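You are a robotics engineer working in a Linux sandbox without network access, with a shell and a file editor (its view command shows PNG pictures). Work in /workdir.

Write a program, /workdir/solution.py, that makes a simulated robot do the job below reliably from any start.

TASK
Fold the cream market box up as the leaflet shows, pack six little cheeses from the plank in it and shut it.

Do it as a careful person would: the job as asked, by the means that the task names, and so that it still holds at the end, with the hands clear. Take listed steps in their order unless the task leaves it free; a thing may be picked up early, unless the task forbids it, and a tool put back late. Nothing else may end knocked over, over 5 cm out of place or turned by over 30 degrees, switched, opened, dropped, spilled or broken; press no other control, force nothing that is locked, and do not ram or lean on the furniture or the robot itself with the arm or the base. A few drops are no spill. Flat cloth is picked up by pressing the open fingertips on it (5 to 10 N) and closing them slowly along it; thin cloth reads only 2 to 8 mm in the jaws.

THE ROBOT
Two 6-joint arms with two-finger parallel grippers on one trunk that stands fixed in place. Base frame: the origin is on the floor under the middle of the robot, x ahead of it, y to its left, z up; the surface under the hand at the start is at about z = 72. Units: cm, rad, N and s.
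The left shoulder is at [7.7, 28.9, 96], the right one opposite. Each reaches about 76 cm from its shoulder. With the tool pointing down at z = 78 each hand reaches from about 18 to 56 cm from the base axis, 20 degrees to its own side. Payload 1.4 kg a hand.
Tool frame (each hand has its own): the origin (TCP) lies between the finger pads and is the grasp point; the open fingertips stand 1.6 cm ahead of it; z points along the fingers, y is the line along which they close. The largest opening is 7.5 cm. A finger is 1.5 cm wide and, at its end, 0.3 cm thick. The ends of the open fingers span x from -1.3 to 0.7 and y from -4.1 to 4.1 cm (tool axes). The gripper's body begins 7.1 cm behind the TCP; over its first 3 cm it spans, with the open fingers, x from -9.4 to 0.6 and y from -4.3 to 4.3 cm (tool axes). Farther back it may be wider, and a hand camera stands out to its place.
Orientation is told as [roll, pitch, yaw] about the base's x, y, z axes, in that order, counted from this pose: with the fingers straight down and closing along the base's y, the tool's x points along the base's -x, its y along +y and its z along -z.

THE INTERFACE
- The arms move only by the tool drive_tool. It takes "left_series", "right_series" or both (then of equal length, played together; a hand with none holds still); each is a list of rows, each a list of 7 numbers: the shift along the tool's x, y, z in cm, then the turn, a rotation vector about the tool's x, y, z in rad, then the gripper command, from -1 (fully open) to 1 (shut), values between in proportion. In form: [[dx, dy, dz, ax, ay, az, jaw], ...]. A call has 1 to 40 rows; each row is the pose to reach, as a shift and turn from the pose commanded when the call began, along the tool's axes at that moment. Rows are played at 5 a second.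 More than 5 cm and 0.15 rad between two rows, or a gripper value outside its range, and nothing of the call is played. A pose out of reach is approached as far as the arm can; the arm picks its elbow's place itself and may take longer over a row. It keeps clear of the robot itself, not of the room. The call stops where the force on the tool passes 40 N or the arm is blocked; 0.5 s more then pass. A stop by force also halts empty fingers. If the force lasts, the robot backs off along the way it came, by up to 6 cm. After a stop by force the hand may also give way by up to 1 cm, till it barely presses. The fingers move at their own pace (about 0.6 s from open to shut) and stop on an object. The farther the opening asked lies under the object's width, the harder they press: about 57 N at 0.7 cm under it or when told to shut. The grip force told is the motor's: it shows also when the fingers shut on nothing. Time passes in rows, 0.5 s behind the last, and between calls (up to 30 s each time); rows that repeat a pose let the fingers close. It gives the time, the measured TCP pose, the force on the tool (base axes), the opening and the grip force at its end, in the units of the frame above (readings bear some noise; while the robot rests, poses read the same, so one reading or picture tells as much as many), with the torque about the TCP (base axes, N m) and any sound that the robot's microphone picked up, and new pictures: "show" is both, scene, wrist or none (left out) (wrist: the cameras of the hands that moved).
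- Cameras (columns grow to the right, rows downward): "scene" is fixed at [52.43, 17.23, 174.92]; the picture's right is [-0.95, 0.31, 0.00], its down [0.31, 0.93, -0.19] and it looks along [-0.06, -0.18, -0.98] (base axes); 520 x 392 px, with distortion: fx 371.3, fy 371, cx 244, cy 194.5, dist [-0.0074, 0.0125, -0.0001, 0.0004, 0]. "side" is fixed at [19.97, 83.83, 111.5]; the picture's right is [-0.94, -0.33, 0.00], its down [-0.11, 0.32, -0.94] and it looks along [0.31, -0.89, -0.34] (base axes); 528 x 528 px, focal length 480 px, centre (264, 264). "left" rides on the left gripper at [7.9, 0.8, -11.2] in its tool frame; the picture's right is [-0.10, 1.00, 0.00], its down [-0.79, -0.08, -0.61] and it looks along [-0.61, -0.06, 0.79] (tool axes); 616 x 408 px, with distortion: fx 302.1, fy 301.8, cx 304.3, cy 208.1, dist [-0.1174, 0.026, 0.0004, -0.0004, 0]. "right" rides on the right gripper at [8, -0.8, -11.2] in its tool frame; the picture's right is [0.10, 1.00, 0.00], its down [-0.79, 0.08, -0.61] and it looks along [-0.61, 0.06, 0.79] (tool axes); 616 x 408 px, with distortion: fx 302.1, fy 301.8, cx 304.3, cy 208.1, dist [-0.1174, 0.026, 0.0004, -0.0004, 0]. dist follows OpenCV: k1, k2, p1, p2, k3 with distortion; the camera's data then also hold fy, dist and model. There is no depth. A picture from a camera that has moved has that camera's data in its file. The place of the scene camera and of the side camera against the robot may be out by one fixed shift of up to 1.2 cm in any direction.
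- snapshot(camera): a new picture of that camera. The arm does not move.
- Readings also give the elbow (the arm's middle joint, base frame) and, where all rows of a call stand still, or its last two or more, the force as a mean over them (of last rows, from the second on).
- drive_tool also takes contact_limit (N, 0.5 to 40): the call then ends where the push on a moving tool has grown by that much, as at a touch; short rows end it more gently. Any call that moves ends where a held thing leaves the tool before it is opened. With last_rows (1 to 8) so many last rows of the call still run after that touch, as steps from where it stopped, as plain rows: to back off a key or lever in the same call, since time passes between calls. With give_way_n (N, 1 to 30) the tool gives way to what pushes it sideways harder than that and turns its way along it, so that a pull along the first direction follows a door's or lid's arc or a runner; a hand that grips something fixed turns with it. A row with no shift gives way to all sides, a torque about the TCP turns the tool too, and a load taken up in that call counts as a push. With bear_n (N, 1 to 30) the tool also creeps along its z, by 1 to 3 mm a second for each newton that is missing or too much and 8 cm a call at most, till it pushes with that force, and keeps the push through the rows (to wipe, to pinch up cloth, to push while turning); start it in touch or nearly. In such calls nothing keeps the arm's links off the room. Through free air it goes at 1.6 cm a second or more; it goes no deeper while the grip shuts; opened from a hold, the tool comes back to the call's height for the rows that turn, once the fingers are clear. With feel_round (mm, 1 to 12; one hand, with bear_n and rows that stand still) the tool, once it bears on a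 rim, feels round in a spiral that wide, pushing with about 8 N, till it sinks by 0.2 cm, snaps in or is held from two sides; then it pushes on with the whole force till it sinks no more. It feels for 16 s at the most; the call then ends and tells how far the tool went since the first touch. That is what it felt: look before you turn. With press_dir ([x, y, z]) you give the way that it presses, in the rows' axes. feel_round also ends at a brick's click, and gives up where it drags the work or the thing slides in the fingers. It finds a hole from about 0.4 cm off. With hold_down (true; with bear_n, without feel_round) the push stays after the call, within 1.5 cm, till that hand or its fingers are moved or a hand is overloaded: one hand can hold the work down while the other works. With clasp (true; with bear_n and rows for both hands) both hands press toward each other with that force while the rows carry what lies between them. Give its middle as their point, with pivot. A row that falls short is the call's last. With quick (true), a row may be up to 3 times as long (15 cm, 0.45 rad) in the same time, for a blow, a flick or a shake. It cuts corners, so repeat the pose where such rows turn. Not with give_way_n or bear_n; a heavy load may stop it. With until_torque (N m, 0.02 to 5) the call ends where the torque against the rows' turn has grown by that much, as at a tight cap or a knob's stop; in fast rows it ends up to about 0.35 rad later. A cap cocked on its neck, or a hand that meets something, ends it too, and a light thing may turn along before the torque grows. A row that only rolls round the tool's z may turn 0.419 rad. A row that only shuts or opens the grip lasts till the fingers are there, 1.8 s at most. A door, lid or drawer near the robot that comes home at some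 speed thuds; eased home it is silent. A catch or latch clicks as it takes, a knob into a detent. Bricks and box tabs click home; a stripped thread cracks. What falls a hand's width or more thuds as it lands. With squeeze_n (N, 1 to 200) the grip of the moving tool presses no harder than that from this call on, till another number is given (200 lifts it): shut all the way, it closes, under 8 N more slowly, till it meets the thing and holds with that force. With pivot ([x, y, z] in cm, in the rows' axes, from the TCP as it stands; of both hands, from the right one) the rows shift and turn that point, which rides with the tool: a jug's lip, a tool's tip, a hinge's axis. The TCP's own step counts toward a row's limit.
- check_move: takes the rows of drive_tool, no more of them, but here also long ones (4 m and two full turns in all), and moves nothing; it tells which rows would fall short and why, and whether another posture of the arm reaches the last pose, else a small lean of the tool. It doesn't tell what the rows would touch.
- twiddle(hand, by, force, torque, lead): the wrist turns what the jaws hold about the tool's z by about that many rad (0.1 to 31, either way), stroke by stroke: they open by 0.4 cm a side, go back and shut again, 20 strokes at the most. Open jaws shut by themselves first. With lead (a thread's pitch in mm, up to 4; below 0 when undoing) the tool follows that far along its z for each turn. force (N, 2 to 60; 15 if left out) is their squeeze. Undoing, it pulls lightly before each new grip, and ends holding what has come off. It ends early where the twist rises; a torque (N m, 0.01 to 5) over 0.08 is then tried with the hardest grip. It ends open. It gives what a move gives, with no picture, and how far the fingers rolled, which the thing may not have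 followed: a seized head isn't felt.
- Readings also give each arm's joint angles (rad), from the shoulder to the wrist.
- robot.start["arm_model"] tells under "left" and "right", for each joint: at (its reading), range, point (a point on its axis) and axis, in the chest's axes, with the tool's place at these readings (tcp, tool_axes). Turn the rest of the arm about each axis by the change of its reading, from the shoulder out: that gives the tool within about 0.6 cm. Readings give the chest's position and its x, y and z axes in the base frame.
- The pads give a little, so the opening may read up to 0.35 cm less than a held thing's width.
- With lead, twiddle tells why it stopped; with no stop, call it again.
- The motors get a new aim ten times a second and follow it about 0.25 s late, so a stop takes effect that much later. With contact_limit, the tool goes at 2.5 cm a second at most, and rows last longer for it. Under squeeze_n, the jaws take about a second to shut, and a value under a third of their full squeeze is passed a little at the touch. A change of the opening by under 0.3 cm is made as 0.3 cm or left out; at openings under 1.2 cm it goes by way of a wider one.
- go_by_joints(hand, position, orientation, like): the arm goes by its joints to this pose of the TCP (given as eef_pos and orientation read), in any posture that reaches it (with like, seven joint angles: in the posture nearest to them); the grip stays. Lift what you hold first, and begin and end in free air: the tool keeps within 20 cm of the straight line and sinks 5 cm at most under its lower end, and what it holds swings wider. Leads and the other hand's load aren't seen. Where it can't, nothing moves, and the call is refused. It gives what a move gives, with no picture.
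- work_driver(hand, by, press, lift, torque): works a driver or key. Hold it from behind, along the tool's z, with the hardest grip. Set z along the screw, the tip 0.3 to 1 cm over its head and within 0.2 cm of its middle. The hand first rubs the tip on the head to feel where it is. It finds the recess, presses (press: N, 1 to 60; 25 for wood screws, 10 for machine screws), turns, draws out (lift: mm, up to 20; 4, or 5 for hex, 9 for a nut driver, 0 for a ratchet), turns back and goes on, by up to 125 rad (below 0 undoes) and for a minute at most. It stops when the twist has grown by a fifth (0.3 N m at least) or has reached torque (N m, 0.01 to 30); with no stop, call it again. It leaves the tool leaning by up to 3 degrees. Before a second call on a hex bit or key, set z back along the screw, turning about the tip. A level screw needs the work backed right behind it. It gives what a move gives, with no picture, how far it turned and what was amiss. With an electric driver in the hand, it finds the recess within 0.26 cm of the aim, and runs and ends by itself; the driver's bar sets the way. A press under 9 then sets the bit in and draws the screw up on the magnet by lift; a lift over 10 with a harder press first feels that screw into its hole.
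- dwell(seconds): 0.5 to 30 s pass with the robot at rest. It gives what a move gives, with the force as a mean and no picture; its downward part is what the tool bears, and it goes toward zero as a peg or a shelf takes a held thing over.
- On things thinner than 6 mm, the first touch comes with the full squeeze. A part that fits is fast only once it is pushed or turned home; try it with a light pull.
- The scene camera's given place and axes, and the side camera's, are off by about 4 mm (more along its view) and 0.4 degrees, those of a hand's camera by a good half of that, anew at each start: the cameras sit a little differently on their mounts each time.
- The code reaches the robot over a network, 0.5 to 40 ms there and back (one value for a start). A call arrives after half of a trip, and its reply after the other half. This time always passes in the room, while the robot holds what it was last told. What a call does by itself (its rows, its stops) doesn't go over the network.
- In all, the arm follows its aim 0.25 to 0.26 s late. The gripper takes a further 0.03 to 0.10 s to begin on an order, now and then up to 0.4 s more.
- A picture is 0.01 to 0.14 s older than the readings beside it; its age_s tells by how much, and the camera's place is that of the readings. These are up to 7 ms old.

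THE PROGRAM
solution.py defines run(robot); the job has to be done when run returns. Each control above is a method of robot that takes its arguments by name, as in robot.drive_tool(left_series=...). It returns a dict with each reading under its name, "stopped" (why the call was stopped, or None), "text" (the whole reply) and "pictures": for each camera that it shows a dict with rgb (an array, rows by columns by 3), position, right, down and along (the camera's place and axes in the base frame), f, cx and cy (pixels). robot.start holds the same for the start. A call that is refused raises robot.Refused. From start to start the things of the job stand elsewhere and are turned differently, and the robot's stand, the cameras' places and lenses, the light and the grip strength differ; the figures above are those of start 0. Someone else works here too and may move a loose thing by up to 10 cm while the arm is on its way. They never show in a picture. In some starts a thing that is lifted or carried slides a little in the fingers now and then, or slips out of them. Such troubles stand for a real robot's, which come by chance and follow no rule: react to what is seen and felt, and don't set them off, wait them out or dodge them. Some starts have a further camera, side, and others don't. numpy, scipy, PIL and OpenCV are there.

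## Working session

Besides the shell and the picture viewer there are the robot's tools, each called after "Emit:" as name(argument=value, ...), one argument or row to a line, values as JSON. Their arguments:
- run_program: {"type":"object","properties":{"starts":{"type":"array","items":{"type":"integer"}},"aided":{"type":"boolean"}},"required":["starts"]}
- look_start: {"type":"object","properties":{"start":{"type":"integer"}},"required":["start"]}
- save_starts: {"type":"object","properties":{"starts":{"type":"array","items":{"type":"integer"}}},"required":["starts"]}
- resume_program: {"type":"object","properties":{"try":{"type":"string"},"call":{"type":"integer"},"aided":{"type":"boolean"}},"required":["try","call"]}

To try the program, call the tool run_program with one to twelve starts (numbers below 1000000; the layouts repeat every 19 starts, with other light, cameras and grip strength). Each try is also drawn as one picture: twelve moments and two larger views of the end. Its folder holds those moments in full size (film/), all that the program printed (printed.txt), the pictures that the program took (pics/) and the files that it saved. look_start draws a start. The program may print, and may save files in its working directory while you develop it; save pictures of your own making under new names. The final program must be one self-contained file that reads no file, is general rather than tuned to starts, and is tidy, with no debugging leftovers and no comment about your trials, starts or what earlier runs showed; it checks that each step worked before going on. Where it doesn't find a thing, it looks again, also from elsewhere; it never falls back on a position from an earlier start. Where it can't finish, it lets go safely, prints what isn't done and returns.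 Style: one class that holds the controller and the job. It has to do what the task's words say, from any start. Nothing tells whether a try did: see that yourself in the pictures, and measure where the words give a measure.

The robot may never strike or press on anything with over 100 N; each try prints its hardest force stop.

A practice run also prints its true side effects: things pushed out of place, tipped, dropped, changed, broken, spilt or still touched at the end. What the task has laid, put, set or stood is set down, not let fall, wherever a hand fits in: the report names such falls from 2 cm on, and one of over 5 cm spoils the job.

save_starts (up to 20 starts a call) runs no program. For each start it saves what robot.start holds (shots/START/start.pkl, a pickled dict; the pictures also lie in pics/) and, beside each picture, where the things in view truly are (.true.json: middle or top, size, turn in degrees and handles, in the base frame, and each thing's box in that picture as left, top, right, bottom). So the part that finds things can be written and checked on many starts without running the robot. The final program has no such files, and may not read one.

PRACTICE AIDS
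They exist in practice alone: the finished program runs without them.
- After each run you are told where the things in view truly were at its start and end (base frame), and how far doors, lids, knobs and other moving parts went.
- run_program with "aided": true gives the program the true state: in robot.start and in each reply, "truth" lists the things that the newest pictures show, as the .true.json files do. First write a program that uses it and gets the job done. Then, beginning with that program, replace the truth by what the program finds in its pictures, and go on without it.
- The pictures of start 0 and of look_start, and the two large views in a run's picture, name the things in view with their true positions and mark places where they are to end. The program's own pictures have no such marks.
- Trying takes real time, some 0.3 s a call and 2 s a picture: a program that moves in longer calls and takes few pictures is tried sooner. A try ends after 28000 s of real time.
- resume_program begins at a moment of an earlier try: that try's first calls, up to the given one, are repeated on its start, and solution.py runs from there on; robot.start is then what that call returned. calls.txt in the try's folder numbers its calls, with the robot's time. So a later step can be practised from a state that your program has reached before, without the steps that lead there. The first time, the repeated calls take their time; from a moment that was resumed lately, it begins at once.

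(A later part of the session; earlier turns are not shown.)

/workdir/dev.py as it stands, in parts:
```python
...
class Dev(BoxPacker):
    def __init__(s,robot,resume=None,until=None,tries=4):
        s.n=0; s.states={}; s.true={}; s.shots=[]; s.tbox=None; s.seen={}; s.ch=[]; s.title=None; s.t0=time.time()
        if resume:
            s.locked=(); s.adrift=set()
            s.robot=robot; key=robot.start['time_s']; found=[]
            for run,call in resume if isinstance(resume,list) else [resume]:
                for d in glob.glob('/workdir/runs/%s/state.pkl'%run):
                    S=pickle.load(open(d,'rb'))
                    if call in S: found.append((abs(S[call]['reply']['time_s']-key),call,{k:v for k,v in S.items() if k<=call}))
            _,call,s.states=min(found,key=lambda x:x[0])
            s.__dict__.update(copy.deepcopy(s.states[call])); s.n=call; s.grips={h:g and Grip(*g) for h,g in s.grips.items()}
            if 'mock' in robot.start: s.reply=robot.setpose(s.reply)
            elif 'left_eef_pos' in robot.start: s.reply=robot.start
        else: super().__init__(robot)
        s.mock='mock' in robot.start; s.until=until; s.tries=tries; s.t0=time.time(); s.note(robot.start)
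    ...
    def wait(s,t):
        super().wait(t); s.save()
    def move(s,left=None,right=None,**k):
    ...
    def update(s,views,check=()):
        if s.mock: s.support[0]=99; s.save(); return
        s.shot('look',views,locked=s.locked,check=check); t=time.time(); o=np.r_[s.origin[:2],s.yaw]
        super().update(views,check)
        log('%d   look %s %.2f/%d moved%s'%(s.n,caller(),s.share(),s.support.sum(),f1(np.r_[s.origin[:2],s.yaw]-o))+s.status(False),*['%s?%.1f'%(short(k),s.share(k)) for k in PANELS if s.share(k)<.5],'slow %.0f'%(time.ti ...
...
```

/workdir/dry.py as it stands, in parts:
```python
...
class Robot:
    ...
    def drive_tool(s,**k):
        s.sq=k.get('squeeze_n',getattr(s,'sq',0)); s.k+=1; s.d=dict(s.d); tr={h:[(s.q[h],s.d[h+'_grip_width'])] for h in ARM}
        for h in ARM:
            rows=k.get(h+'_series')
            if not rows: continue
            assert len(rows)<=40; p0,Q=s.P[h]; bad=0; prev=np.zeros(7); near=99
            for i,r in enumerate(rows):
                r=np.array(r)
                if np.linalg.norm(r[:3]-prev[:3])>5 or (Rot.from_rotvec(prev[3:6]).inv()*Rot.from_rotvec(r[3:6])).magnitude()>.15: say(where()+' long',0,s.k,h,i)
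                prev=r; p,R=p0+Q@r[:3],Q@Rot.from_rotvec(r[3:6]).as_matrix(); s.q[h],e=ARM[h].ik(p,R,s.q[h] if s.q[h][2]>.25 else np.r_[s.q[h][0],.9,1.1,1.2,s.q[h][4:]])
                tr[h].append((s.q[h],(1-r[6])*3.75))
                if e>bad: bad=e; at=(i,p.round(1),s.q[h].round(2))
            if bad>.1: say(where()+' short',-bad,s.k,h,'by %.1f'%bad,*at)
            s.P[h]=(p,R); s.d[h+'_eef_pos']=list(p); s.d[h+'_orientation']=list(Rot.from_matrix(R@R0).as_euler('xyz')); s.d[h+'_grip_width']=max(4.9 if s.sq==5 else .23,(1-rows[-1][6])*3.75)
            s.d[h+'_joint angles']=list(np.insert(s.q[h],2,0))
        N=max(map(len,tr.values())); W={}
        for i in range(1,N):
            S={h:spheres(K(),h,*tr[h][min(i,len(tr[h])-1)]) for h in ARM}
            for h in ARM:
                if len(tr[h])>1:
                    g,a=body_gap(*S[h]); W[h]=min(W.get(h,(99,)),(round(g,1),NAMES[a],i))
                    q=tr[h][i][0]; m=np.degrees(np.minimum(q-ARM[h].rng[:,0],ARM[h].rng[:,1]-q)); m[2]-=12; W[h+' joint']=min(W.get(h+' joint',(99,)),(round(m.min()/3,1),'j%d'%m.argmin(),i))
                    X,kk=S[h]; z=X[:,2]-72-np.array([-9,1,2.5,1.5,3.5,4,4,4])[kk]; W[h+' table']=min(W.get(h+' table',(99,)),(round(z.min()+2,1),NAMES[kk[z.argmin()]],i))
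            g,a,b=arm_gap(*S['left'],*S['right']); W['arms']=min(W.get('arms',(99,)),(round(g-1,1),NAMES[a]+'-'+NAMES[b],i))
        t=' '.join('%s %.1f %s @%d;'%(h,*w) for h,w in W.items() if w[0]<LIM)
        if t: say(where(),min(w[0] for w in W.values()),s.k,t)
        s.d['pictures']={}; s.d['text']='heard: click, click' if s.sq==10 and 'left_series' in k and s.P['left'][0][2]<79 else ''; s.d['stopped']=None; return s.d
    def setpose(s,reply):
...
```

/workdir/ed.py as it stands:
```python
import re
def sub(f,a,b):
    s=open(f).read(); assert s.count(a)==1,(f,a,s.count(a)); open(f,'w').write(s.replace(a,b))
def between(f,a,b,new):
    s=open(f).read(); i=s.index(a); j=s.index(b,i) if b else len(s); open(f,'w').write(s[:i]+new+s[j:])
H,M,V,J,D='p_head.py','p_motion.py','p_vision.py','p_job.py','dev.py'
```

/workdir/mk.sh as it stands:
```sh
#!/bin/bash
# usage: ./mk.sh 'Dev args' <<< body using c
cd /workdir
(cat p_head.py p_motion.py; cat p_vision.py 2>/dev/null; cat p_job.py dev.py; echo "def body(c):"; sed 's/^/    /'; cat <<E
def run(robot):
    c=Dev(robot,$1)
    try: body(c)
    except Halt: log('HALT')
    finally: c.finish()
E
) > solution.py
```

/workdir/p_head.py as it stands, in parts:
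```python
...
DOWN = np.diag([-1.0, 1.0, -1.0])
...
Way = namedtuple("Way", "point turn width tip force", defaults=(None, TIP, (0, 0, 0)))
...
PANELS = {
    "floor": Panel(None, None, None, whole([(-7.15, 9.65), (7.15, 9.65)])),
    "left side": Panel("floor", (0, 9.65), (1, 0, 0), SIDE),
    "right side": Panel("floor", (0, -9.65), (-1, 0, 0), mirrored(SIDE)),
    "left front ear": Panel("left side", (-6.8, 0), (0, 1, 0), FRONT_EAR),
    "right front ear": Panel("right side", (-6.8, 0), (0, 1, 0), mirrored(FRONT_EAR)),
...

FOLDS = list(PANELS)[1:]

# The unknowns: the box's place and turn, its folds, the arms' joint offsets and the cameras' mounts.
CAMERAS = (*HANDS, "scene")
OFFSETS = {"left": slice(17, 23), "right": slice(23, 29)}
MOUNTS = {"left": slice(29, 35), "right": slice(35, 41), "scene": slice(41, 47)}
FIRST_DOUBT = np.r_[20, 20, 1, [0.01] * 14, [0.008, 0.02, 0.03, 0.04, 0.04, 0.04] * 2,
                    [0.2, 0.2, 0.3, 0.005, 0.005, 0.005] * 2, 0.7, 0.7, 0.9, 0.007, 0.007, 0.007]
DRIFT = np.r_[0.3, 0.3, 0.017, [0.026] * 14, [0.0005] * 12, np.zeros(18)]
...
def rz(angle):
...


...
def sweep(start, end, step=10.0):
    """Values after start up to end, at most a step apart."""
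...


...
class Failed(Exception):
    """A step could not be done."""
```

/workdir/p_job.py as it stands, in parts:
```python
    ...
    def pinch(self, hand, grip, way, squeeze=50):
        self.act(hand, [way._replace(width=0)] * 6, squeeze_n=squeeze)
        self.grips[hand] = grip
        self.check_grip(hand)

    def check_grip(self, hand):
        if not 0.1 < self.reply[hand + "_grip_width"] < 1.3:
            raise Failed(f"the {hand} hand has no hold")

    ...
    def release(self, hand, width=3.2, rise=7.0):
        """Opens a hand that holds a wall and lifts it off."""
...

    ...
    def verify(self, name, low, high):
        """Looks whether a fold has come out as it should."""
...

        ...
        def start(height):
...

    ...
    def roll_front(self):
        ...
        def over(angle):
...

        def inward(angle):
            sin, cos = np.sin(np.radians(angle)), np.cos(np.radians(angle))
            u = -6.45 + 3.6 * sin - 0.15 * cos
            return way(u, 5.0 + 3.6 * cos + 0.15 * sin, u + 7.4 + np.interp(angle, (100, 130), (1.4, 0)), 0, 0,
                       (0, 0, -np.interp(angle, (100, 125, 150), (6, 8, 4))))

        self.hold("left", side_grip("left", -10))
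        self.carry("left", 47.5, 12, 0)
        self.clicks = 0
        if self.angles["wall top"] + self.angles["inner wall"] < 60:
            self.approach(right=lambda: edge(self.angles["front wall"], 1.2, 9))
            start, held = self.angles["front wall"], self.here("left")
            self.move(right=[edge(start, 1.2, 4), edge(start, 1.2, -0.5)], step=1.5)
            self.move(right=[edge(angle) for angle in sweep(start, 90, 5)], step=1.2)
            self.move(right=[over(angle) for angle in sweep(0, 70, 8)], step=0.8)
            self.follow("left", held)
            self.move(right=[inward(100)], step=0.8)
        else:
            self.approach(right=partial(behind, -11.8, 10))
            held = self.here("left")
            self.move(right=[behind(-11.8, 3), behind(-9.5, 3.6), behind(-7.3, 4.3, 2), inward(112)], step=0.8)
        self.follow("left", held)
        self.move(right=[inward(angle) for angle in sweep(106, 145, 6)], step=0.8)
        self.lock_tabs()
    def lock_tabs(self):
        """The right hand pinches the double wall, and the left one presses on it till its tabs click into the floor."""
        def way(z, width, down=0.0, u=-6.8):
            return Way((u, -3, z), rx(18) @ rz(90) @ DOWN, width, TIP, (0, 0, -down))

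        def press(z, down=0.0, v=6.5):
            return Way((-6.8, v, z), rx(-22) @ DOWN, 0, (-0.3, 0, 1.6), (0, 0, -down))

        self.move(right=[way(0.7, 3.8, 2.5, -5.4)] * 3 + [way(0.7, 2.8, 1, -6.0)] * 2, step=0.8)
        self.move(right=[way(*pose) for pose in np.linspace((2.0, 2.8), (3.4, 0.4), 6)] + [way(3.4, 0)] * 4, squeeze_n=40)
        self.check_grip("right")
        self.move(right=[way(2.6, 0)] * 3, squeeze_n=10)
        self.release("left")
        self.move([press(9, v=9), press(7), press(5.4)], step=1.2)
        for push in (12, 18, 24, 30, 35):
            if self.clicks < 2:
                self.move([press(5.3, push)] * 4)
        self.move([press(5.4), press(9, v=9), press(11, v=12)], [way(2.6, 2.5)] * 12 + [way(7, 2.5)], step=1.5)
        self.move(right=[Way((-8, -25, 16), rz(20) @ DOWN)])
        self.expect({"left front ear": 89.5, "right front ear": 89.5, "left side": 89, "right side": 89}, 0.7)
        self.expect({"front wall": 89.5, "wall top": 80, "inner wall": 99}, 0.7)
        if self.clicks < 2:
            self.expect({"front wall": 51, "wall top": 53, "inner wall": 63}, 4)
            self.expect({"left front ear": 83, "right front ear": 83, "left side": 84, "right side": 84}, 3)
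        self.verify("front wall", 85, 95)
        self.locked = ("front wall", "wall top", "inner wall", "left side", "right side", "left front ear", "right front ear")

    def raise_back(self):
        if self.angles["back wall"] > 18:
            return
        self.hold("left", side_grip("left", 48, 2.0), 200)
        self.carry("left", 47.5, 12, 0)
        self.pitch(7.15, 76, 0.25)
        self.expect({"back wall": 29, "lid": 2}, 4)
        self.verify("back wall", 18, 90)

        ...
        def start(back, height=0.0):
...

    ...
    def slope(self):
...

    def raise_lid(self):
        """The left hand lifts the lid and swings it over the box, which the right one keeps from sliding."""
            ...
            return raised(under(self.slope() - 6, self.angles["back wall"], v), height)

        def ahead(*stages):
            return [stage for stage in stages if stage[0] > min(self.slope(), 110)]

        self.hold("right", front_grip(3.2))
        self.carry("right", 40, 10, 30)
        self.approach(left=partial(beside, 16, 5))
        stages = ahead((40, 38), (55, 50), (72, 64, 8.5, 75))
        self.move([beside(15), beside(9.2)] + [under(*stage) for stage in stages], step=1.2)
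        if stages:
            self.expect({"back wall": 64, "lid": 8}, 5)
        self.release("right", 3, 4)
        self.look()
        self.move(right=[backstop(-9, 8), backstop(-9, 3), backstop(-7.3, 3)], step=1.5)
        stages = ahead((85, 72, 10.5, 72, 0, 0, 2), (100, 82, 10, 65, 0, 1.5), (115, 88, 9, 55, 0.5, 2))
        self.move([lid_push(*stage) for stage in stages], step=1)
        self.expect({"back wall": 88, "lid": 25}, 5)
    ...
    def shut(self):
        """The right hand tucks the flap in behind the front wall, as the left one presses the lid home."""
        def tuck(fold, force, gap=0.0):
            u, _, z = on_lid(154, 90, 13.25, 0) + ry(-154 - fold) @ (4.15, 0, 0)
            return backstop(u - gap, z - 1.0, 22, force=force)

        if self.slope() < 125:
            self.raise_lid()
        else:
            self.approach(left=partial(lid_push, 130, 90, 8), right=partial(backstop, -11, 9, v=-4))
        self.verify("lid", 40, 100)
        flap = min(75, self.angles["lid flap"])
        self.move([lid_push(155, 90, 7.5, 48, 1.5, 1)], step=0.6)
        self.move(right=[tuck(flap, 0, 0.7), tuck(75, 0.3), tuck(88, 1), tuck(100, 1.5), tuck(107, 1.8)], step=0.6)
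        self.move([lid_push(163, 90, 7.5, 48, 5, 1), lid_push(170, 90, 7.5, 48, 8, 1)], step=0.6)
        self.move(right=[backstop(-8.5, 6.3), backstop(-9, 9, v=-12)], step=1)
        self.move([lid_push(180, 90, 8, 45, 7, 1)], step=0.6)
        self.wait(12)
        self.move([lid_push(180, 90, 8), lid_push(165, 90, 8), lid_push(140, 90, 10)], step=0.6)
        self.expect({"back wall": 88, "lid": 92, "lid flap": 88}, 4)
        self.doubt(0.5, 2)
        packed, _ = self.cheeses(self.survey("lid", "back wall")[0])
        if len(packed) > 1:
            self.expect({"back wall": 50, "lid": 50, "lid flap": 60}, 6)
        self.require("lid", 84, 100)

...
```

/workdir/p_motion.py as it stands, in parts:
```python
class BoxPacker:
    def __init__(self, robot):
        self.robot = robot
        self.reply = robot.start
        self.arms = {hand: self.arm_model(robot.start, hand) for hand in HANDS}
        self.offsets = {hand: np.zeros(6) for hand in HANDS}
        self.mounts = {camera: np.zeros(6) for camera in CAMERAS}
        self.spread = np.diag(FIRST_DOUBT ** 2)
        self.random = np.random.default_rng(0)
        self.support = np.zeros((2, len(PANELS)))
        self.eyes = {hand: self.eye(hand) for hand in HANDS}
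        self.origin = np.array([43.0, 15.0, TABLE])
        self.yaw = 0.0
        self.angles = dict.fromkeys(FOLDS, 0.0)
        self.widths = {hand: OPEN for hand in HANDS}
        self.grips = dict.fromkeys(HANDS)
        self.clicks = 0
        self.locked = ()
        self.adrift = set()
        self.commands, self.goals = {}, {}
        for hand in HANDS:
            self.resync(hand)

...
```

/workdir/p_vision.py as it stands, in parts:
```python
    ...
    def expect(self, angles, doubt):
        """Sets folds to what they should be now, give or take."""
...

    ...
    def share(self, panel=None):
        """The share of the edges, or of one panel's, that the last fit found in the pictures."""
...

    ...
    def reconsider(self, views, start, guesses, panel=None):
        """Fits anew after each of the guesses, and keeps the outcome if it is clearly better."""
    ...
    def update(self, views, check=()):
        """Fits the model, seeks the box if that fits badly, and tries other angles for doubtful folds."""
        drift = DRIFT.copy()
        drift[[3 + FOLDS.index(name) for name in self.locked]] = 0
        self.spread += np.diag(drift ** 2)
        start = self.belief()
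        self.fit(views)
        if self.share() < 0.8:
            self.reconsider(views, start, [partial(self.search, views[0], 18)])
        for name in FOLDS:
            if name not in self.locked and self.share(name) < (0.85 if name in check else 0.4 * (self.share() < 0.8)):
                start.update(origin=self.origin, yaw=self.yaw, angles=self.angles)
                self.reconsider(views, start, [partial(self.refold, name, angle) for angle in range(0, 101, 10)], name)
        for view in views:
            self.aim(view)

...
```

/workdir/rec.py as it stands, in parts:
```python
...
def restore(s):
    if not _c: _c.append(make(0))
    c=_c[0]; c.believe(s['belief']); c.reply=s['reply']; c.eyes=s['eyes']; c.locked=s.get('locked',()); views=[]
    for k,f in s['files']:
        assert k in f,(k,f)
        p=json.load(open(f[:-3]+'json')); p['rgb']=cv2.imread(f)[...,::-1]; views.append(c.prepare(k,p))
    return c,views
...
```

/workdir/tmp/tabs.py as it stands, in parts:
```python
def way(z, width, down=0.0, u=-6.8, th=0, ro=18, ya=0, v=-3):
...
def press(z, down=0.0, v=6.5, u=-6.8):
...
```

```bash
cd /workdir && python3 - <<'E'
exec(open('ed.py').read())
sub(H,'''FOLDS = list(PANELS)[1:]
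''','''FOLDS = list(PANELS)[1:]

# The front wall with its tabs locked; the shapes that it takes if let go before that, and those of an open lid.
LOCKED = {"front wall": 89.5, "wall top": 86, "inner wall": 93.5,
          "left side": 89, "right side": 89, "left front ear": 89.5, "right front ear": 89.5}
LOOSE_WALLS = [dict(zip(LOCKED, angles)) for angles in ((51, 53, 63, 84, 84, 83, 83), (89, 72, 104, 89, 89, 89, 89))]
LOOSE_LIDS = [{"back wall": 50, "lid": 50}, {"back wall": 45, "lid": 10}]
''')
sub(M,"        self.locked = ()\n","        self.locked, self.shapes = (), ()\n")
sub(V,'''        for name in FOLDS:
            if name not in self.locked and self.share(name)''','''        start.update(origin=self.origin, yaw=self.yaw)
        self.reconsider(views, start, [partial(self.expect, shape, 4) for shape in self.shapes])
        for name in FOLDS:
            if name not in self.locked and self.share(name)''')
sub(V,'''"""Fits the model, seeks the box if that fits badly, and tries other angles for doubtful folds."""''','''"""Fits the model, seeks the box if that fits badly, and tries other shapes and angles for doubtful folds."""''')
sub(J,'''        self.grips[hand] = grip
        self.check_grip(hand)
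''','''        self.grips[hand] = grip
        for _ in range(8):
            if self.reply[hand + "_grip_width"] > 1.05:
                self.wait(2)
        self.check_grip(hand)
''')
sub(J,"        self.clicks = 0\n","")
sub(J,'''            self.move(right=[over(angle) for angle in sweep(0, 70, 8)], step=0.8)
''','''            self.shapes = LOOSE_WALLS
            self.move(right=[over(angle) for angle in sweep(0, 70, 8)], step=0.8)
''')
between(J,"        self.move(right=[way(0.7, 3.8, 2.5, -5.4)] * 3 +","    def raise_back",'''        self.expect(LOOSE_WALLS[0], 4)
        self.move(right=[way(0.7, 3.8, 2.5, -5.4)] * 3, step=0.8)
        self.pinch("right", None, way(0.7, 0, 1), 200)
        self.move(right=[way(1.5, 0)] * 3, squeeze_n=6)
        self.release("left")
        self.move([press(9, v=9), press(7), press(5.4), press(5.3, 14)], step=1.2)
        self.move(right=[way(1.5, 1.3)] * 3)
        for push in (22, 28, 34):
            self.move([press(5.3, push)] * 4)
            if self.clicks >= 2:
                break
        self.move([press(5.4), press(9, v=9), press(11, v=12)], [way(1.5, 2.5)] * 12 + [way(7, 2.5)], step=1.5)
        self.move(right=[Way((-8, -25, 16), rz(20) @ DOWN)])
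        if not self.clicks:
            raise Failed("the tabs have not clicked")
        self.expect(LOCKED, 0.7)
        self.verify("front wall", 85, 95)
        self.locked, self.shapes = tuple(LOCKED), ()

''')
sub(J,'''        if self.slope() < 125:
            self.raise_lid()''','''        if self.slope() < 125:
            self.raise_lid()''')
sub(J,'''        stages = ahead((40, 38), (55, 50), (72, 64, 8.5, 75))
''','''        self.shapes, stages = LOOSE_LIDS, ahead((40, 38), (55, 50), (72, 64, 8.5, 75))
''')
sub(J,'''self.expect({"back wall": 50, "lid": 50, "lid flap": 60}, 6)''','''self.expect(LOOSE_LIDS[0], 6)''')
sub(D,"s.locked=(); s.adrift=set()","s.locked=(); s.shapes=(); s.adrift=set()")
sub(D,"locked=s.locked,check=check","locked=s.locked,shapes=s.shapes,check=check")
sub('rec.py',"c.locked=s.get('locked',());","c.locked=s.get('locked',()); c.shapes=s.get('shapes',());")
sub('dry.py',"s.sq==10 and","s.sq==6 and")
E
sed -n '/def update/,/def refold/p' p_vision.py; ./mk.sh 'tries=3' <<< "c.run()"; python3 dry.py 0 2
```

```text
    def update(self, views, check=()):
        """Fits the model, seeks the box if that fits badly, and tries other shapes and angles for doubtful folds."""
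        drift = DRIFT.copy()
        drift[[3 + FOLDS.index(name) for name in self.locked]] = 0
        self.spread += np.diag(drift ** 2)
        start = self.belief()
        self.fit(views)
        if self.share() < 0.8:
            self.reconsider(views, start, [partial(self.search, views[0], 18)])
        start.update(origin=self.origin, yaw=self.yaw)
        self.reconsider(views, start, [partial(self.expect, shape, 4) for shape in self.shapes])
        for name in FOLDS:
            if name not in self.locked and self.share(name) < (0.85 if name in check else 0.4 * (self.share() < 0.8)):
                start.update(origin=self.origin, yaw=self.yaw, angles=self.angles)
                self.reconsider(views, start, [partial(self.refold, name, angle) for angle in range(0, 101, 10)], name)
        for view in views:
            self.aim(view)

    def refold(self, name, angle):
The box is folded, packed and shut.
dry ok
fold_ear:1008 75 left joint 1.9 j5 @25;
roll_front/lock_tabs:1105 163 arms 1.4 rail-motor @2;
fold_lid_part/approach:837 197 left joint 1.3 j4 @14;
fold_lid_part:1156 214 left table 1.1 cam @4;
fold_lid_part:1159 217 left table 1.0 rail @22;
shut:1304 359 arms 0.2 tip-tip @9;
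shut:1305 360 arms -0.1 tip-tip @1;
shut:1306 361 arms 1.9 tip-tip @1;
```

Emit:
run_program(
  starts=[9,16,8,17,11,5,1,2,3,13,18,4],
  aided=true,
)

```text
start 9: the program ran to its end; ended at 749 s after 380 calls; force stops 0; side effects: none; picture: runs/072_start9/film.png
truly, at the start (base frame, cm): cream market box middle [43.1, 13.3, 72.1], turned -83.0 degrees; little cheese middle [45.0, -9.3, 74.2], turned -162.0 degrees; cream market box inside top [43.3, 13.4, 72.3], turned -83.0 degrees; little cheese middle [45.0, -17.7, 74.2], turned 120.0 degrees; little cheese middle [53.2, -17.7, 74.2], turned 66.0 degrees; little cheese middle [36.8, -17.7, 74.2], turned -5.0 degrees; little cheese middle [36.8, -9.3, 74.2], turned -59.0 degrees; little cheese middle [53.2, -9.3, 74.2], turned -56.0 degrees; cream market box inner wall middle [28.1, 11.5, 72.1], turned to 0.0 degrees (shut 90.0, open 0.0); cream market box wall top middle [30.8, 11.8, 72.1], turned to 0.0 degrees (shut 90.0, open 0.0); cream market box front wall middle [33.6, 12.2, 72.1], turned to -0.0 degrees (shut 90.0, open 0.0); plank middle [45.0, -13.5, 72.5], turned -90.0 degrees; cream market box right front ear middle [34.9, 0.1, 72.1], turned to -0.0 degrees (shut 90.0, open 0.0); cream market box left front ear middle [32.0, 24.2, 72.1], turned to -0.0 degrees (shut 90.0, open 0.0); cream market box right side middle [44.6, 1.3, 72.1], turned to 0.0 degrees (shut 90.0, open 0.0); cream market box left side middle [41.6, 25.4, 72.1], turned to -0.0 degrees (shut 90.0, open 0.0)
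truly, at the end (base frame, cm): cream market box middle [41.0, 6.6, 72.1], turned -70.0 degrees; little cheese middle [44.3, 7.7, 73.5], turned -19.0 degrees; cream market box inside top [41.2, 6.7, 72.3], turned -70.0 degrees; little cheese middle [42.4, 13.2, 73.5], turned -114.0 degrees; little cheese middle [46.1, 2.7, 73.5], turned -8.0 degrees; little cheese middle [38.4, 5.8, 73.5], turned 48.0 degrees; little cheese middle [36.4, 11.9, 73.5], turned 176.0 degrees; little cheese middle [40.2, 0.7, 73.5], turned 126.0 degrees; cream market box right front ear middle [36.9, -2.0, 74.6], turned to 89.6 degrees (shut 90.0, open 0.0); plank middle [45.0, -13.5, 72.5], turned -90.0 degrees; cream market box wall top middle [34.6, 4.3, 77.1], turned to 82.9 degrees (shut 90.0, open 0.0); cream market box right side middle [44.3, -2.5, 74.6], turned to 89.6 degrees (shut 90.0, open 0.0); cream market box right lid wing middle [44.5, -1.8, 75.1], turned to 91.7 degrees (shut 90.0, open 0.0); cream market box left lid wing middle [38.3, 15.4, 75.1], turned to 90.1 degrees (shut 90.0, open 0.0); cream market box left side middle [37.7, 15.7, 74.6], turned to 89.6 degrees (shut 90.0, open 0.0); cream market box front wall middle [34.3, 4.2, 74.6], turned to 89.5 degrees (shut 90.0, open 0.0)
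truly, parts that move: cream market box inner wall turns from 90 (shut) to 0 (open) degrees: 0 at the start, 0 to 107.2 on the way, 96.2 at the end; cream market box wall top turns from 90 (shut) to 0 (open) degrees: 0 at the start, 0 to 97.2 on the way, 82.9 at the end; cream market box front wall turns from 90 (shut) to 0 (open) degrees: -0 at the start, -0 to 90.6 on the way, 89.5 at the end; cream market box right front ear turns from 90 (shut) to 0 (open) degrees: -0 at the start, -10.3 to 137.4 on the way, 89.6 at the end; cream market box left front ear turns from 90 (shut) to 0 (open) degrees: -0 at the start, -8.9 to 139 on the way, 89.6 at the end; cream market box right side turns from 90 (shut) to 0 (open) degrees: 0 at the start, 0 to 141.1 on the way, 89.6 at the end; cream market box left side turns from 90 (shut) to 0 (open) degrees: -0 at the start, -0 to 140.5 on the way, 89.6 at the end; cream market box left back ear turns from 90 (shut) to 0 (open) degrees: 0 at the start, -9.2 to 139.9 on the way, 83.1 at the end
The box is folded, packed and shut.

start 16: the program ran to its end; ended at 751 s after 368 calls; force stops 0; side effects: none; picture: runs/072_start16/film.png
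truly, at the start (base frame, cm): cream market box middle [41.3, 18.6, 72.1], turned -121.0 degrees; little cheese middle [53.2, -17.7, 74.2], turned 66.0 degrees; cream market box inside top [41.4, 18.5, 72.3], turned -121.0 degrees; little cheese middle [53.2, -9.3, 74.2], turned -56.0 degrees; little cheese middle [36.8, -9.3, 74.2], turned -59.0 degrees; little cheese middle [36.8, -17.7, 74.2], turned -5.0 degrees; little cheese middle [45.0, -17.7, 74.2], turned 120.0 degrees; little cheese middle [45.0, -9.3, 74.2], turned -162.0 degrees; cream market box right side middle [34.9, 8.2, 72.1], turned to 0.0 degrees (shut 90.0, open 0.0); cream market box right front ear middle [26.6, 13.3, 72.1], turned to -0.0 degrees (shut 90.0, open 0.0); plank middle [45.0, -13.5, 72.5], turned -90.0 degrees; cream market box right back ear middle [43.1, 3.3, 72.1], turned to 0.0 degrees (shut 90.0, open 0.0); cream market box front wall middle [33.0, 23.6, 72.1], turned to -0.0 degrees (shut 90.0, open 0.0); cream market box wall top middle [30.7, 25.1, 72.1], turned to 0.0 degrees (shut 90.0, open 0.0); cream market box inner wall middle [28.3, 26.5, 72.1], turned to 0.0 degrees (shut 90.0, open 0.0); cream market box back wall middle [49.5, 13.6, 72.1], turned to -0.0 degrees (shut 90.0, open 0.0)
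truly, at the end (base frame, cm): cream market box middle [41.8, 7.4, 72.1], turned -68.0 degrees; little cheese middle [45.1, 8.5, 73.5], turned -19.0 degrees; cream market box inside top [42.0, 7.5, 72.3], turned -68.0 degrees; little cheese middle [43.1, 13.9, 73.5], turned -113.0 degrees; little cheese middle [47.1, 3.7, 73.5], turned -7.0 degrees; little cheese middle [39.0, 6.4, 73.5], turned 47.0 degrees; little cheese middle [37.1, 12.2, 73.5], turned 176.0 degrees; little cheese middle [41.3, 1.2, 73.5], turned 127.0 degrees; cream market box right front ear middle [38.0, -1.4, 74.6], turned to 89.6 degrees (shut 90.0, open 0.0); plank middle [45.0, -13.5, 72.5], turned -90.0 degrees; cream market box wall top middle [35.5, 4.9, 77.1], turned to 83.2 degrees (shut 90.0, open 0.0); cream market box right side middle [45.4, -1.5, 74.6], turned to 89.6 degrees (shut 90.0, open 0.0); cream market box right lid wing middle [45.7, -0.9, 75.1], turned to 92.0 degrees (shut 90.0, open 0.0); cream market box front wall middle [35.2, 4.7, 74.6], turned to 89.4 degrees (shut 90.0, open 0.0); cream market box inner wall middle [35.8, 5.0, 74.7], turned to 95.9 degrees (shut 90.0, open 0.0); cream market box lid flap middle [36.2, 5.2, 74.8], turned to 86.2 degrees (shut 90.0, open 0.0)
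truly, parts that move: cream market box right side turns from 90 (shut) to 0 (open) degrees: 0 at the start, 0 to 139.5 on the way, 89.6 at the end; cream market box right front ear turns from 90 (shut) to 0 (open) degrees: -0 at the start, -6.9 to 138.5 on the way, 89.6 at the end; cream market box right back ear turns from 90 (shut) to 0 (open) degrees: 0 at the start, -7.1 to 139.1 on the way, 83 at the end; cream market box front wall turns from 90 (shut) to 0 (open) degrees: -0 at the start, -0.1 to 90.7 on the way, 89.4 at the end; cream market box wall top turns from 90 (shut) to 0 (open) degrees: 0 at the start, 0 to 97.1 on the way, 83.2 at the end; cream market box inner wall turns from 90 (shut) to 0 (open) degrees: 0 at the start, 0 to 109.4 on the way, 95.9 at the end; cream market box back wall turns from 90 (shut) to 0 (open) degrees: -0 at the start, -1 to 87.5 on the way, 87.5 at the end; cream market box left front ear turns from 90 (shut) to 0 (open) degrees: -0 at the start, -8 to 138.6 on the way, 89.6 at the end
The box is folded, packed and shut.

start 8: the program ran to its end; ended at 734 s after 368 calls; force stops 0; side effects: none; picture: runs/072_start8/film.png
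truly, at the start (base frame, cm): cream market box middle [43.4, 14.0, 72.1], turned -87.0 degrees; little cheese middle [45.0, -17.7, 74.2], turned 120.0 degrees; cream market box inside top [43.6, 14.0, 72.3], turned -87.0 degrees; little cheese middle [45.0, -9.3, 74.2], turned -162.0 degrees; little cheese middle [36.8, -9.3, 74.2], turned -59.0 degrees; little cheese middle [36.8, -17.7, 74.2], turned -5.0 degrees; little cheese middle [53.2, -17.7, 74.2], turned 66.0 degrees; little cheese middle [53.2, -9.3, 74.2], turned -56.0 degrees; cream market box front wall middle [33.8, 13.5, 72.1], turned to -0.0 degrees (shut 90.0, open 0.0); cream market box wall top middle [31.0, 13.3, 72.1], turned to 0.0 degrees (shut 90.0, open 0.0); cream market box inner wall middle [28.3, 13.2, 72.1], turned to 0.0 degrees (shut 90.0, open 0.0); cream market box left front ear middle [33.0, 25.5, 72.1], turned to -0.0 degrees (shut 90.0, open 0.0); cream market box right front ear middle [34.4, 1.4, 72.1], turned to -0.0 degrees (shut 90.0, open 0.0); cream market box left side middle [42.7, 26.1, 72.1], turned to -0.0 degrees (shut 90.0, open 0.0); cream market box right side middle [44.1, 1.9, 72.1], turned to 0.0 degrees (shut 90.0, open 0.0); cream market box back wall middle [53.0, 14.6, 72.1], turned to -0.0 degrees (shut 90.0, open 0.0)
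truly, at the end (base frame, cm): cream market box middle [40.5, 6.8, 72.1], turned -69.0 degrees; little cheese middle [43.8, 8.1, 73.5], turned -18.0 degrees; cream market box inside top [40.7, 6.9, 72.3], turned -69.0 degrees; little cheese middle [41.8, 13.2, 73.5], turned -115.0 degrees; little cheese middle [45.4, 2.9, 73.5], turned -8.0 degrees; little cheese middle [37.8, 6.1, 73.5], turned 48.0 degrees; little cheese middle [35.9, 11.6, 73.5], turned 176.0 degrees; little cheese middle [39.8, 0.5, 73.5], turned 128.0 degrees; cream market box right front ear middle [36.5, -1.9, 74.6], turned to 89.6 degrees (shut 90.0, open 0.0); plank middle [45.0, -13.5, 72.5], turned -90.0 degrees; cream market box wall top middle [34.1, 4.3, 77.1], turned to 86.8 degrees (shut 90.0, open 0.0); cream market box right side middle [44.0, -2.2, 74.6], turned to 89.5 degrees (shut 90.0, open 0.0); cream market box right lid wing middle [44.2, -1.6, 75.2], turned to 92.0 degrees (shut 90.0, open 0.0); cream market box front wall middle [33.8, 4.2, 74.6], turned to 89.4 degrees (shut 90.0, open 0.0); cream market box left lid wing middle [37.7, 15.5, 75.2], turned to 92.0 degrees (shut 90.0, open 0.0); cream market box left side middle [37.1, 15.8, 74.6], turned to 89.5 degrees (shut 90.0, open 0.0)
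truly, parts that move: cream market box front wall turns from 90 (shut) to 0 (open) degrees: -0 at the start, -0 to 90.7 on the way, 89.4 at the end; cream market box wall top turns from 90 (shut) to 0 (open) degrees: 0 at the start, 0 to 97.5 on the way, 86.8 at the end; cream market box inner wall turns from 90 (shut) to 0 (open) degrees: 0 at the start, 0 to 109.3 on the way, 92.4 at the end; cream market box left front ear turns from 90 (shut) to 0 (open) degrees: -0 at the start, -9.5 to 138.5 on the way, 89.6 at the end; cream market box right front ear turns from 90 (shut) to 0 (open) degrees: -0 at the start, -9.1 to 137.7 on the way, 89.6 at the end; cream market box left side turns from 90 (shut) to 0 (open) degrees: -0 at the start, -0 to 140.7 on the way, 89.5 at the end; cream market box right side turns from 90 (shut) to 0 (open) degrees: 0 at the start, 0 to 140.5 on the way, 89.5 at the end; cream market box back wall turns from 90 (shut) to 0 (open) degrees: -0 at the start, -0 to 90.5 on the way, 87.4 at the end
The box is folded, packed and shut.

start 17: the program ran to its end; ended at 744 s after 370 calls; force stops 0; side effects: none; picture: runs/072_start17/film.png
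truly, at the start (base frame, cm): cream market box middle [41.6, 15.8, 72.1], turned -93.0 degrees; little cheese middle [42.0, -17.6, 74.2], turned 112.0 degrees; cream market box inside top [41.8, 15.8, 72.3], turned -93.0 degrees; little cheese middle [51.2, -10.4, 74.2], turned -64.0 degrees; little cheese middle [34.9, -8.2, 74.2], turned -67.0 degrees; little cheese middle [33.8, -16.6, 74.2], turned -12.0 degrees; little cheese middle [50.1, -18.7, 74.2], turned 59.0 degrees; little cheese middle [43.1, -9.3, 74.2], turned -169.0 degrees; plank middle [42.5, -13.5, 72.5], turned -97.0 degrees; cream market box right front ear middle [31.2, 4.2, 72.1], turned to -0.0 degrees (shut 90.0, open 0.0); cream market box front wall middle [32.0, 16.3, 72.1], turned to -0.0 degrees (shut 90.0, open 0.0); cream market box wall top middle [29.2, 16.5, 72.1], turned to 0.0 degrees (shut 90.0, open 0.0); cream market box inner wall middle [26.4, 16.6, 72.1], turned to 0.0 degrees (shut 90.0, open 0.0); cream market box right side middle [41.0, 3.7, 72.1], turned to 0.0 degrees (shut 90.0, open 0.0); cream market box left front ear middle [32.5, 28.4, 72.1], turned to -0.0 degrees (shut 90.0, open 0.0); cream market box right back ear middle [50.5, 3.2, 72.1], turned to 0.0 degrees (shut 90.0, open 0.0)
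truly, at the end (base frame, cm): cream market box middle [40.4, 7.5, 72.1], turned -68.0 degrees; little cheese middle [43.8, 8.5, 73.5], turned -26.0 degrees; cream market box inside top [40.6, 7.6, 72.3], turned -68.0 degrees; little cheese middle [41.6, 13.9, 73.5], turned -122.0 degrees; little cheese middle [45.4, 3.6, 73.5], turned -12.0 degrees; little cheese middle [37.7, 6.7, 73.5], turned 38.0 degrees; little cheese middle [35.7, 12.3, 73.5], turned 169.0 degrees; little cheese middle [39.8, 1.1, 73.5], turned 119.0 degrees; cream market box right front ear middle [36.6, -1.3, 74.6], turned to 89.6 degrees (shut 90.0, open 0.0); plank middle [42.5, -13.5, 72.5], turned -97.0 degrees; cream market box wall top middle [34.1, 5.0, 77.1], turned to 84.0 degrees (shut 90.0, open 0.0); cream market box right side middle [44.0, -1.5, 74.6], turned to 89.5 degrees (shut 90.0, open 0.0); cream market box right lid wing middle [44.2, -0.8, 75.1], turned to 91.8 degrees (shut 90.0, open 0.0); cream market box front wall middle [33.8, 4.9, 74.6], turned to 89.4 degrees (shut 90.0, open 0.0); cream market box inner wall middle [34.4, 5.1, 74.7], turned to 95.1 degrees (shut 90.0, open 0.0); cream market box lid flap middle [34.8, 5.3, 74.9], turned to 86.7 degrees (shut 90.0, open 0.0)
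truly, parts that move: cream market box right front ear turns from 90 (shut) to 0 (open) degrees: -0 at the start, -8 to 138.6 on the way, 89.6 at the end; cream market box front wall turns from 90 (shut) to 0 (open) degrees: -0 at the start, -0.1 to 90.6 on the way, 89.4 at the end; cream market box wall top turns from 90 (shut) to 0 (open) degrees: 0 at the start, 0 to 97.1 on the way, 84 at the end; cream market box inner wall turns from 90 (shut) to 0 (open) degrees: 0 at the start, 0 to 110.5 on the way, 95.1 at the end; cream market box right side turns from 90 (shut) to 0 (open) degrees: 0 at the start, 0 to 140 on the way, 89.5 at the end; cream market box left front ear turns from 90 (shut) to 0 (open) degrees: -0 at the start, -9.6 to 137.8 on the way, 89.6 at the end; cream market box right back ear turns from 90 (shut) to 0 (open) degrees: 0 at the start, -8.2 to 139.3 on the way, 82.7 at the end; cream market box left side turns from 90 (shut) to 0 (open) degrees: -0 at the start, -0 to 140.8 on the way, 89.5 at the end
The box is folded, packed and shut.

start 11: the program ran to its end; ended at 743 s after 368 calls; force stops 0; side effects: none; picture: runs/072_start11/film.png
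truly, at the start (base frame, cm): cream market box middle [44.1, 17.1, 72.1], turned -82.0 degrees; little cheese middle [36.8, -17.7, 74.2], turned -5.0 degrees; cream market box inside top [44.3, 17.2, 72.3], turned -82.0 degrees; little cheese middle [45.0, -17.7, 74.2], turned 120.0 degrees; little cheese middle [45.0, -9.3, 74.2], turned -162.0 degrees; little cheese middle [53.2, -9.3, 74.2], turned -56.0 degrees; little cheese middle [36.8, -9.3, 74.2], turned -59.0 degrees; little cheese middle [53.2, -17.7, 74.2], turned 66.0 degrees; cream market box right front ear middle [36.1, 3.8, 72.1], turned to -0.0 degrees (shut 90.0, open 0.0); cream market box wall top middle [31.8, 15.5, 72.1], turned to 0.0 degrees (shut 90.0, open 0.0); cream market box inner wall middle [29.1, 15.1, 72.1], turned to 0.0 degrees (shut 90.0, open 0.0); cream market box front wall middle [34.6, 15.8, 72.1], turned to -0.0 degrees (shut 90.0, open 0.0); cream market box right side middle [45.7, 5.1, 72.1], turned to 0.0 degrees (shut 90.0, open 0.0); plank middle [45.0, -13.5, 72.5], turned -90.0 degrees; cream market box left front ear middle [32.8, 27.8, 72.1], turned to -0.0 degrees (shut 90.0, open 0.0); cream market box right back ear middle [55.2, 6.4, 72.1], turned to 0.0 degrees (shut 90.0, open 0.0)
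truly, at the end (base frame, cm): cream market box middle [40.8, 7.2, 72.1], turned -68.0 degrees; little cheese middle [44.1, 8.6, 73.5], turned -21.0 degrees; cream market box inside top [41.0, 7.3, 72.3], turned -68.0 degrees; little cheese middle [41.9, 13.9, 73.5], turned -114.0 degrees; little cheese middle [45.8, 3.6, 73.5], turned -8.0 degrees; little cheese middle [38.0, 6.6, 73.5], turned 48.0 degrees; little cheese middle [36.1, 12.0, 73.5], turned 177.0 degrees; little cheese middle [40.4, 0.8, 73.5], turned 126.0 degrees; cream market box right front ear middle [37.0, -1.6, 74.6], turned to 89.6 degrees (shut 90.0, open 0.0); plank middle [45.0, -13.5, 72.5], turned -90.0 degrees; cream market box wall top middle [34.5, 4.7, 77.1], turned to 88.2 degrees (shut 90.0, open 0.0); cream market box right side middle [44.5, -1.7, 74.6], turned to 89.6 degrees (shut 90.0, open 0.0); cream market box right lid wing middle [44.7, -1.1, 75.1], turned to 91.9 degrees (shut 90.0, open 0.0); cream market box front wall middle [34.2, 4.5, 74.6], turned to 89.4 degrees (shut 90.0, open 0.0); cream market box inner wall middle [34.8, 4.8, 74.7], turned to 90.9 degrees (shut 90.0, open 0.0); cream market box lid flap middle [35.3, 5.0, 74.8], turned to 86.2 degrees (shut 90.0, open 0.0)
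truly, parts that move: cream market box right front ear turns from 90 (shut) to 0 (open) degrees: -0 at the start, -7.8 to 138.3 on the way, 89.6 at the end; cream market box wall top turns from 90 (shut) to 0 (open) degrees: 0 at the start, 0 to 96.7 on the way, 88.2 at the end; cream market box inner wall turns from 90 (shut) to 0 (open) degrees: 0 at the start, 0 to 110.1 on the way, 90.9 at the end; cream market box front wall turns from 90 (shut) to 0 (open) degrees: -0 at the start, -0 to 90.6 on the way, 89.4 at the end; cream market box right side turns from 90 (shut) to 0 (open) degrees: 0 at the start, 0 to 139.9 on the way, 89.6 at the end; cream market box left front ear turns from 90 (shut) to 0 (open) degrees: -0 at the start, -8.7 to 137.9 on the way, 89.6 at the end; cream market box right back ear turns from 90 (shut) to 0 (open) degrees: 0 at the start, -8.1 to 139.6 on the way, 82.8 at the end; cream market box left side turns from 90 (shut) to 0 (open) degrees: -0 at the start, -0 to 140.4 on the way, 89.6 at the end
The box is folded, packed and shut.

start 5: the program ran to its end; ended at 748 s after 375 calls; force stops 0; side effects: none; picture: runs/072_start5/film.png
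truly, at the start (base frame, cm): cream market box middle [45.1, 16.6, 72.1], turned -91.0 degrees; little cheese middle [33.8, -8.9, 74.2], turned -62.0 degrees; cream market box inside top [45.3, 16.6, 72.3], turned -91.0 degrees; little cheese middle [33.5, -17.3, 74.2], turned -7.0 degrees; little cheese middle [49.8, -18.1, 74.2], turned 63.0 degrees; little cheese middle [42.0, -9.3, 74.2], turned -164.0 degrees; little cheese middle [50.2, -9.7, 74.2], turned -59.0 degrees; little cheese middle [41.6, -17.7, 74.2], turned 117.0 degrees; cream market box right front ear middle [35.2, 4.6, 72.1], turned to -0.0 degrees (shut 90.0, open 0.0); cream market box wall top middle [32.7, 16.8, 72.1], turned to 0.0 degrees (shut 90.0, open 0.0); plank middle [41.8, -13.5, 72.5], turned -93.0 degrees; cream market box inner wall middle [30.0, 16.8, 72.1], turned to 0.0 degrees (shut 90.0, open 0.0); cream market box front wall middle [35.5, 16.7, 72.1], turned to -0.0 degrees (shut 90.0, open 0.0); cream market box right side middle [44.9, 4.4, 72.1], turned to 0.0 degrees (shut 90.0, open 0.0); cream market box left front ear middle [35.6, 28.8, 72.1], turned to -0.0 degrees (shut 90.0, open 0.0); cream market box right back ear middle [54.5, 4.3, 72.1], turned to 0.0 degrees (shut 90.0, open 0.0)
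truly, at the end (base frame, cm): cream market box middle [40.7, 7.9, 72.1], turned -66.0 degrees; little cheese middle [43.7, 9.1, 73.5], turned -22.0 degrees; cream market box inside top [40.8, 8.0, 72.3], turned -66.0 degrees; little cheese middle [41.4, 14.6, 73.5], turned -117.0 degrees; little cheese middle [45.6, 4.4, 73.5], turned -7.0 degrees; little cheese middle [37.8, 7.0, 73.5], turned 45.0 degrees; little cheese middle [35.6, 12.6, 73.5], turned 165.0 degrees; little cheese middle [40.2, 1.7, 73.5], turned 125.0 degrees; plank middle [41.8, -13.5, 72.5], turned -93.0 degrees; cream market box right front ear middle [37.1, -1.0, 74.6], turned to 89.6 degrees (shut 90.0, open 0.0); cream market box wall top middle [34.4, 5.2, 77.1], turned to 82.7 degrees (shut 90.0, open 0.0); cream market box right side middle [44.5, -0.9, 74.6], turned to 89.6 degrees (shut 90.0, open 0.0); cream market box right lid wing middle [44.7, -0.3, 75.1], turned to 92.0 degrees (shut 90.0, open 0.0); cream market box front wall middle [34.1, 5.0, 74.6], turned to 89.5 degrees (shut 90.0, open 0.0); cream market box inner wall middle [34.7, 5.3, 74.7], turned to 96.4 degrees (shut 90.0, open 0.0); cream market box lid flap middle [35.1, 5.5, 74.9], turned to 86.5 degrees (shut 90.0, open 0.0)
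truly, parts that move: cream market box right front ear turns from 90 (shut) to 0 (open) degrees: -0 at the start, -8.8 to 138.7 on the way, 89.6 at the end; cream market box wall top turns from 90 (shut) to 0 (open) degrees: 0 at the start, 0 to 97.5 on the way, 82.7 at the end; cream market box inner wall turns from 90 (shut) to 0 (open) degrees: 0 at the start, 0 to 109.1 on the way, 96.4 at the end; cream market box front wall turns from 90 (shut) to 0 (open) degrees: -0 at the start, -0 to 90.6 on the way, 89.5 at the end; cream market box right side turns from 90 (shut) to 0 (open) degrees: 0 at the start, 0 to 140.4 on the way, 89.6 at the end; cream market box left front ear turns from 90 (shut) to 0 (open) degrees: -0 at the start, -8.3 to 138.6 on the way, 89.6 at the end; cream market box right back ear turns from 90 (shut) to 0 (open) degrees: 0 at the start, -9.1 to 138.8 on the way, 82.7 at the end; cream market box left side turns from 90 (shut) to 0 (open) degrees: -0 at the start, -0 to 140.2 on the way, 89.6 at the end
The box is folded, packed and shut.

start 1: the program ran to its end; ended at 752 s after 379 calls; force stops 0; side effects: none; picture: runs/072_start1/film.png
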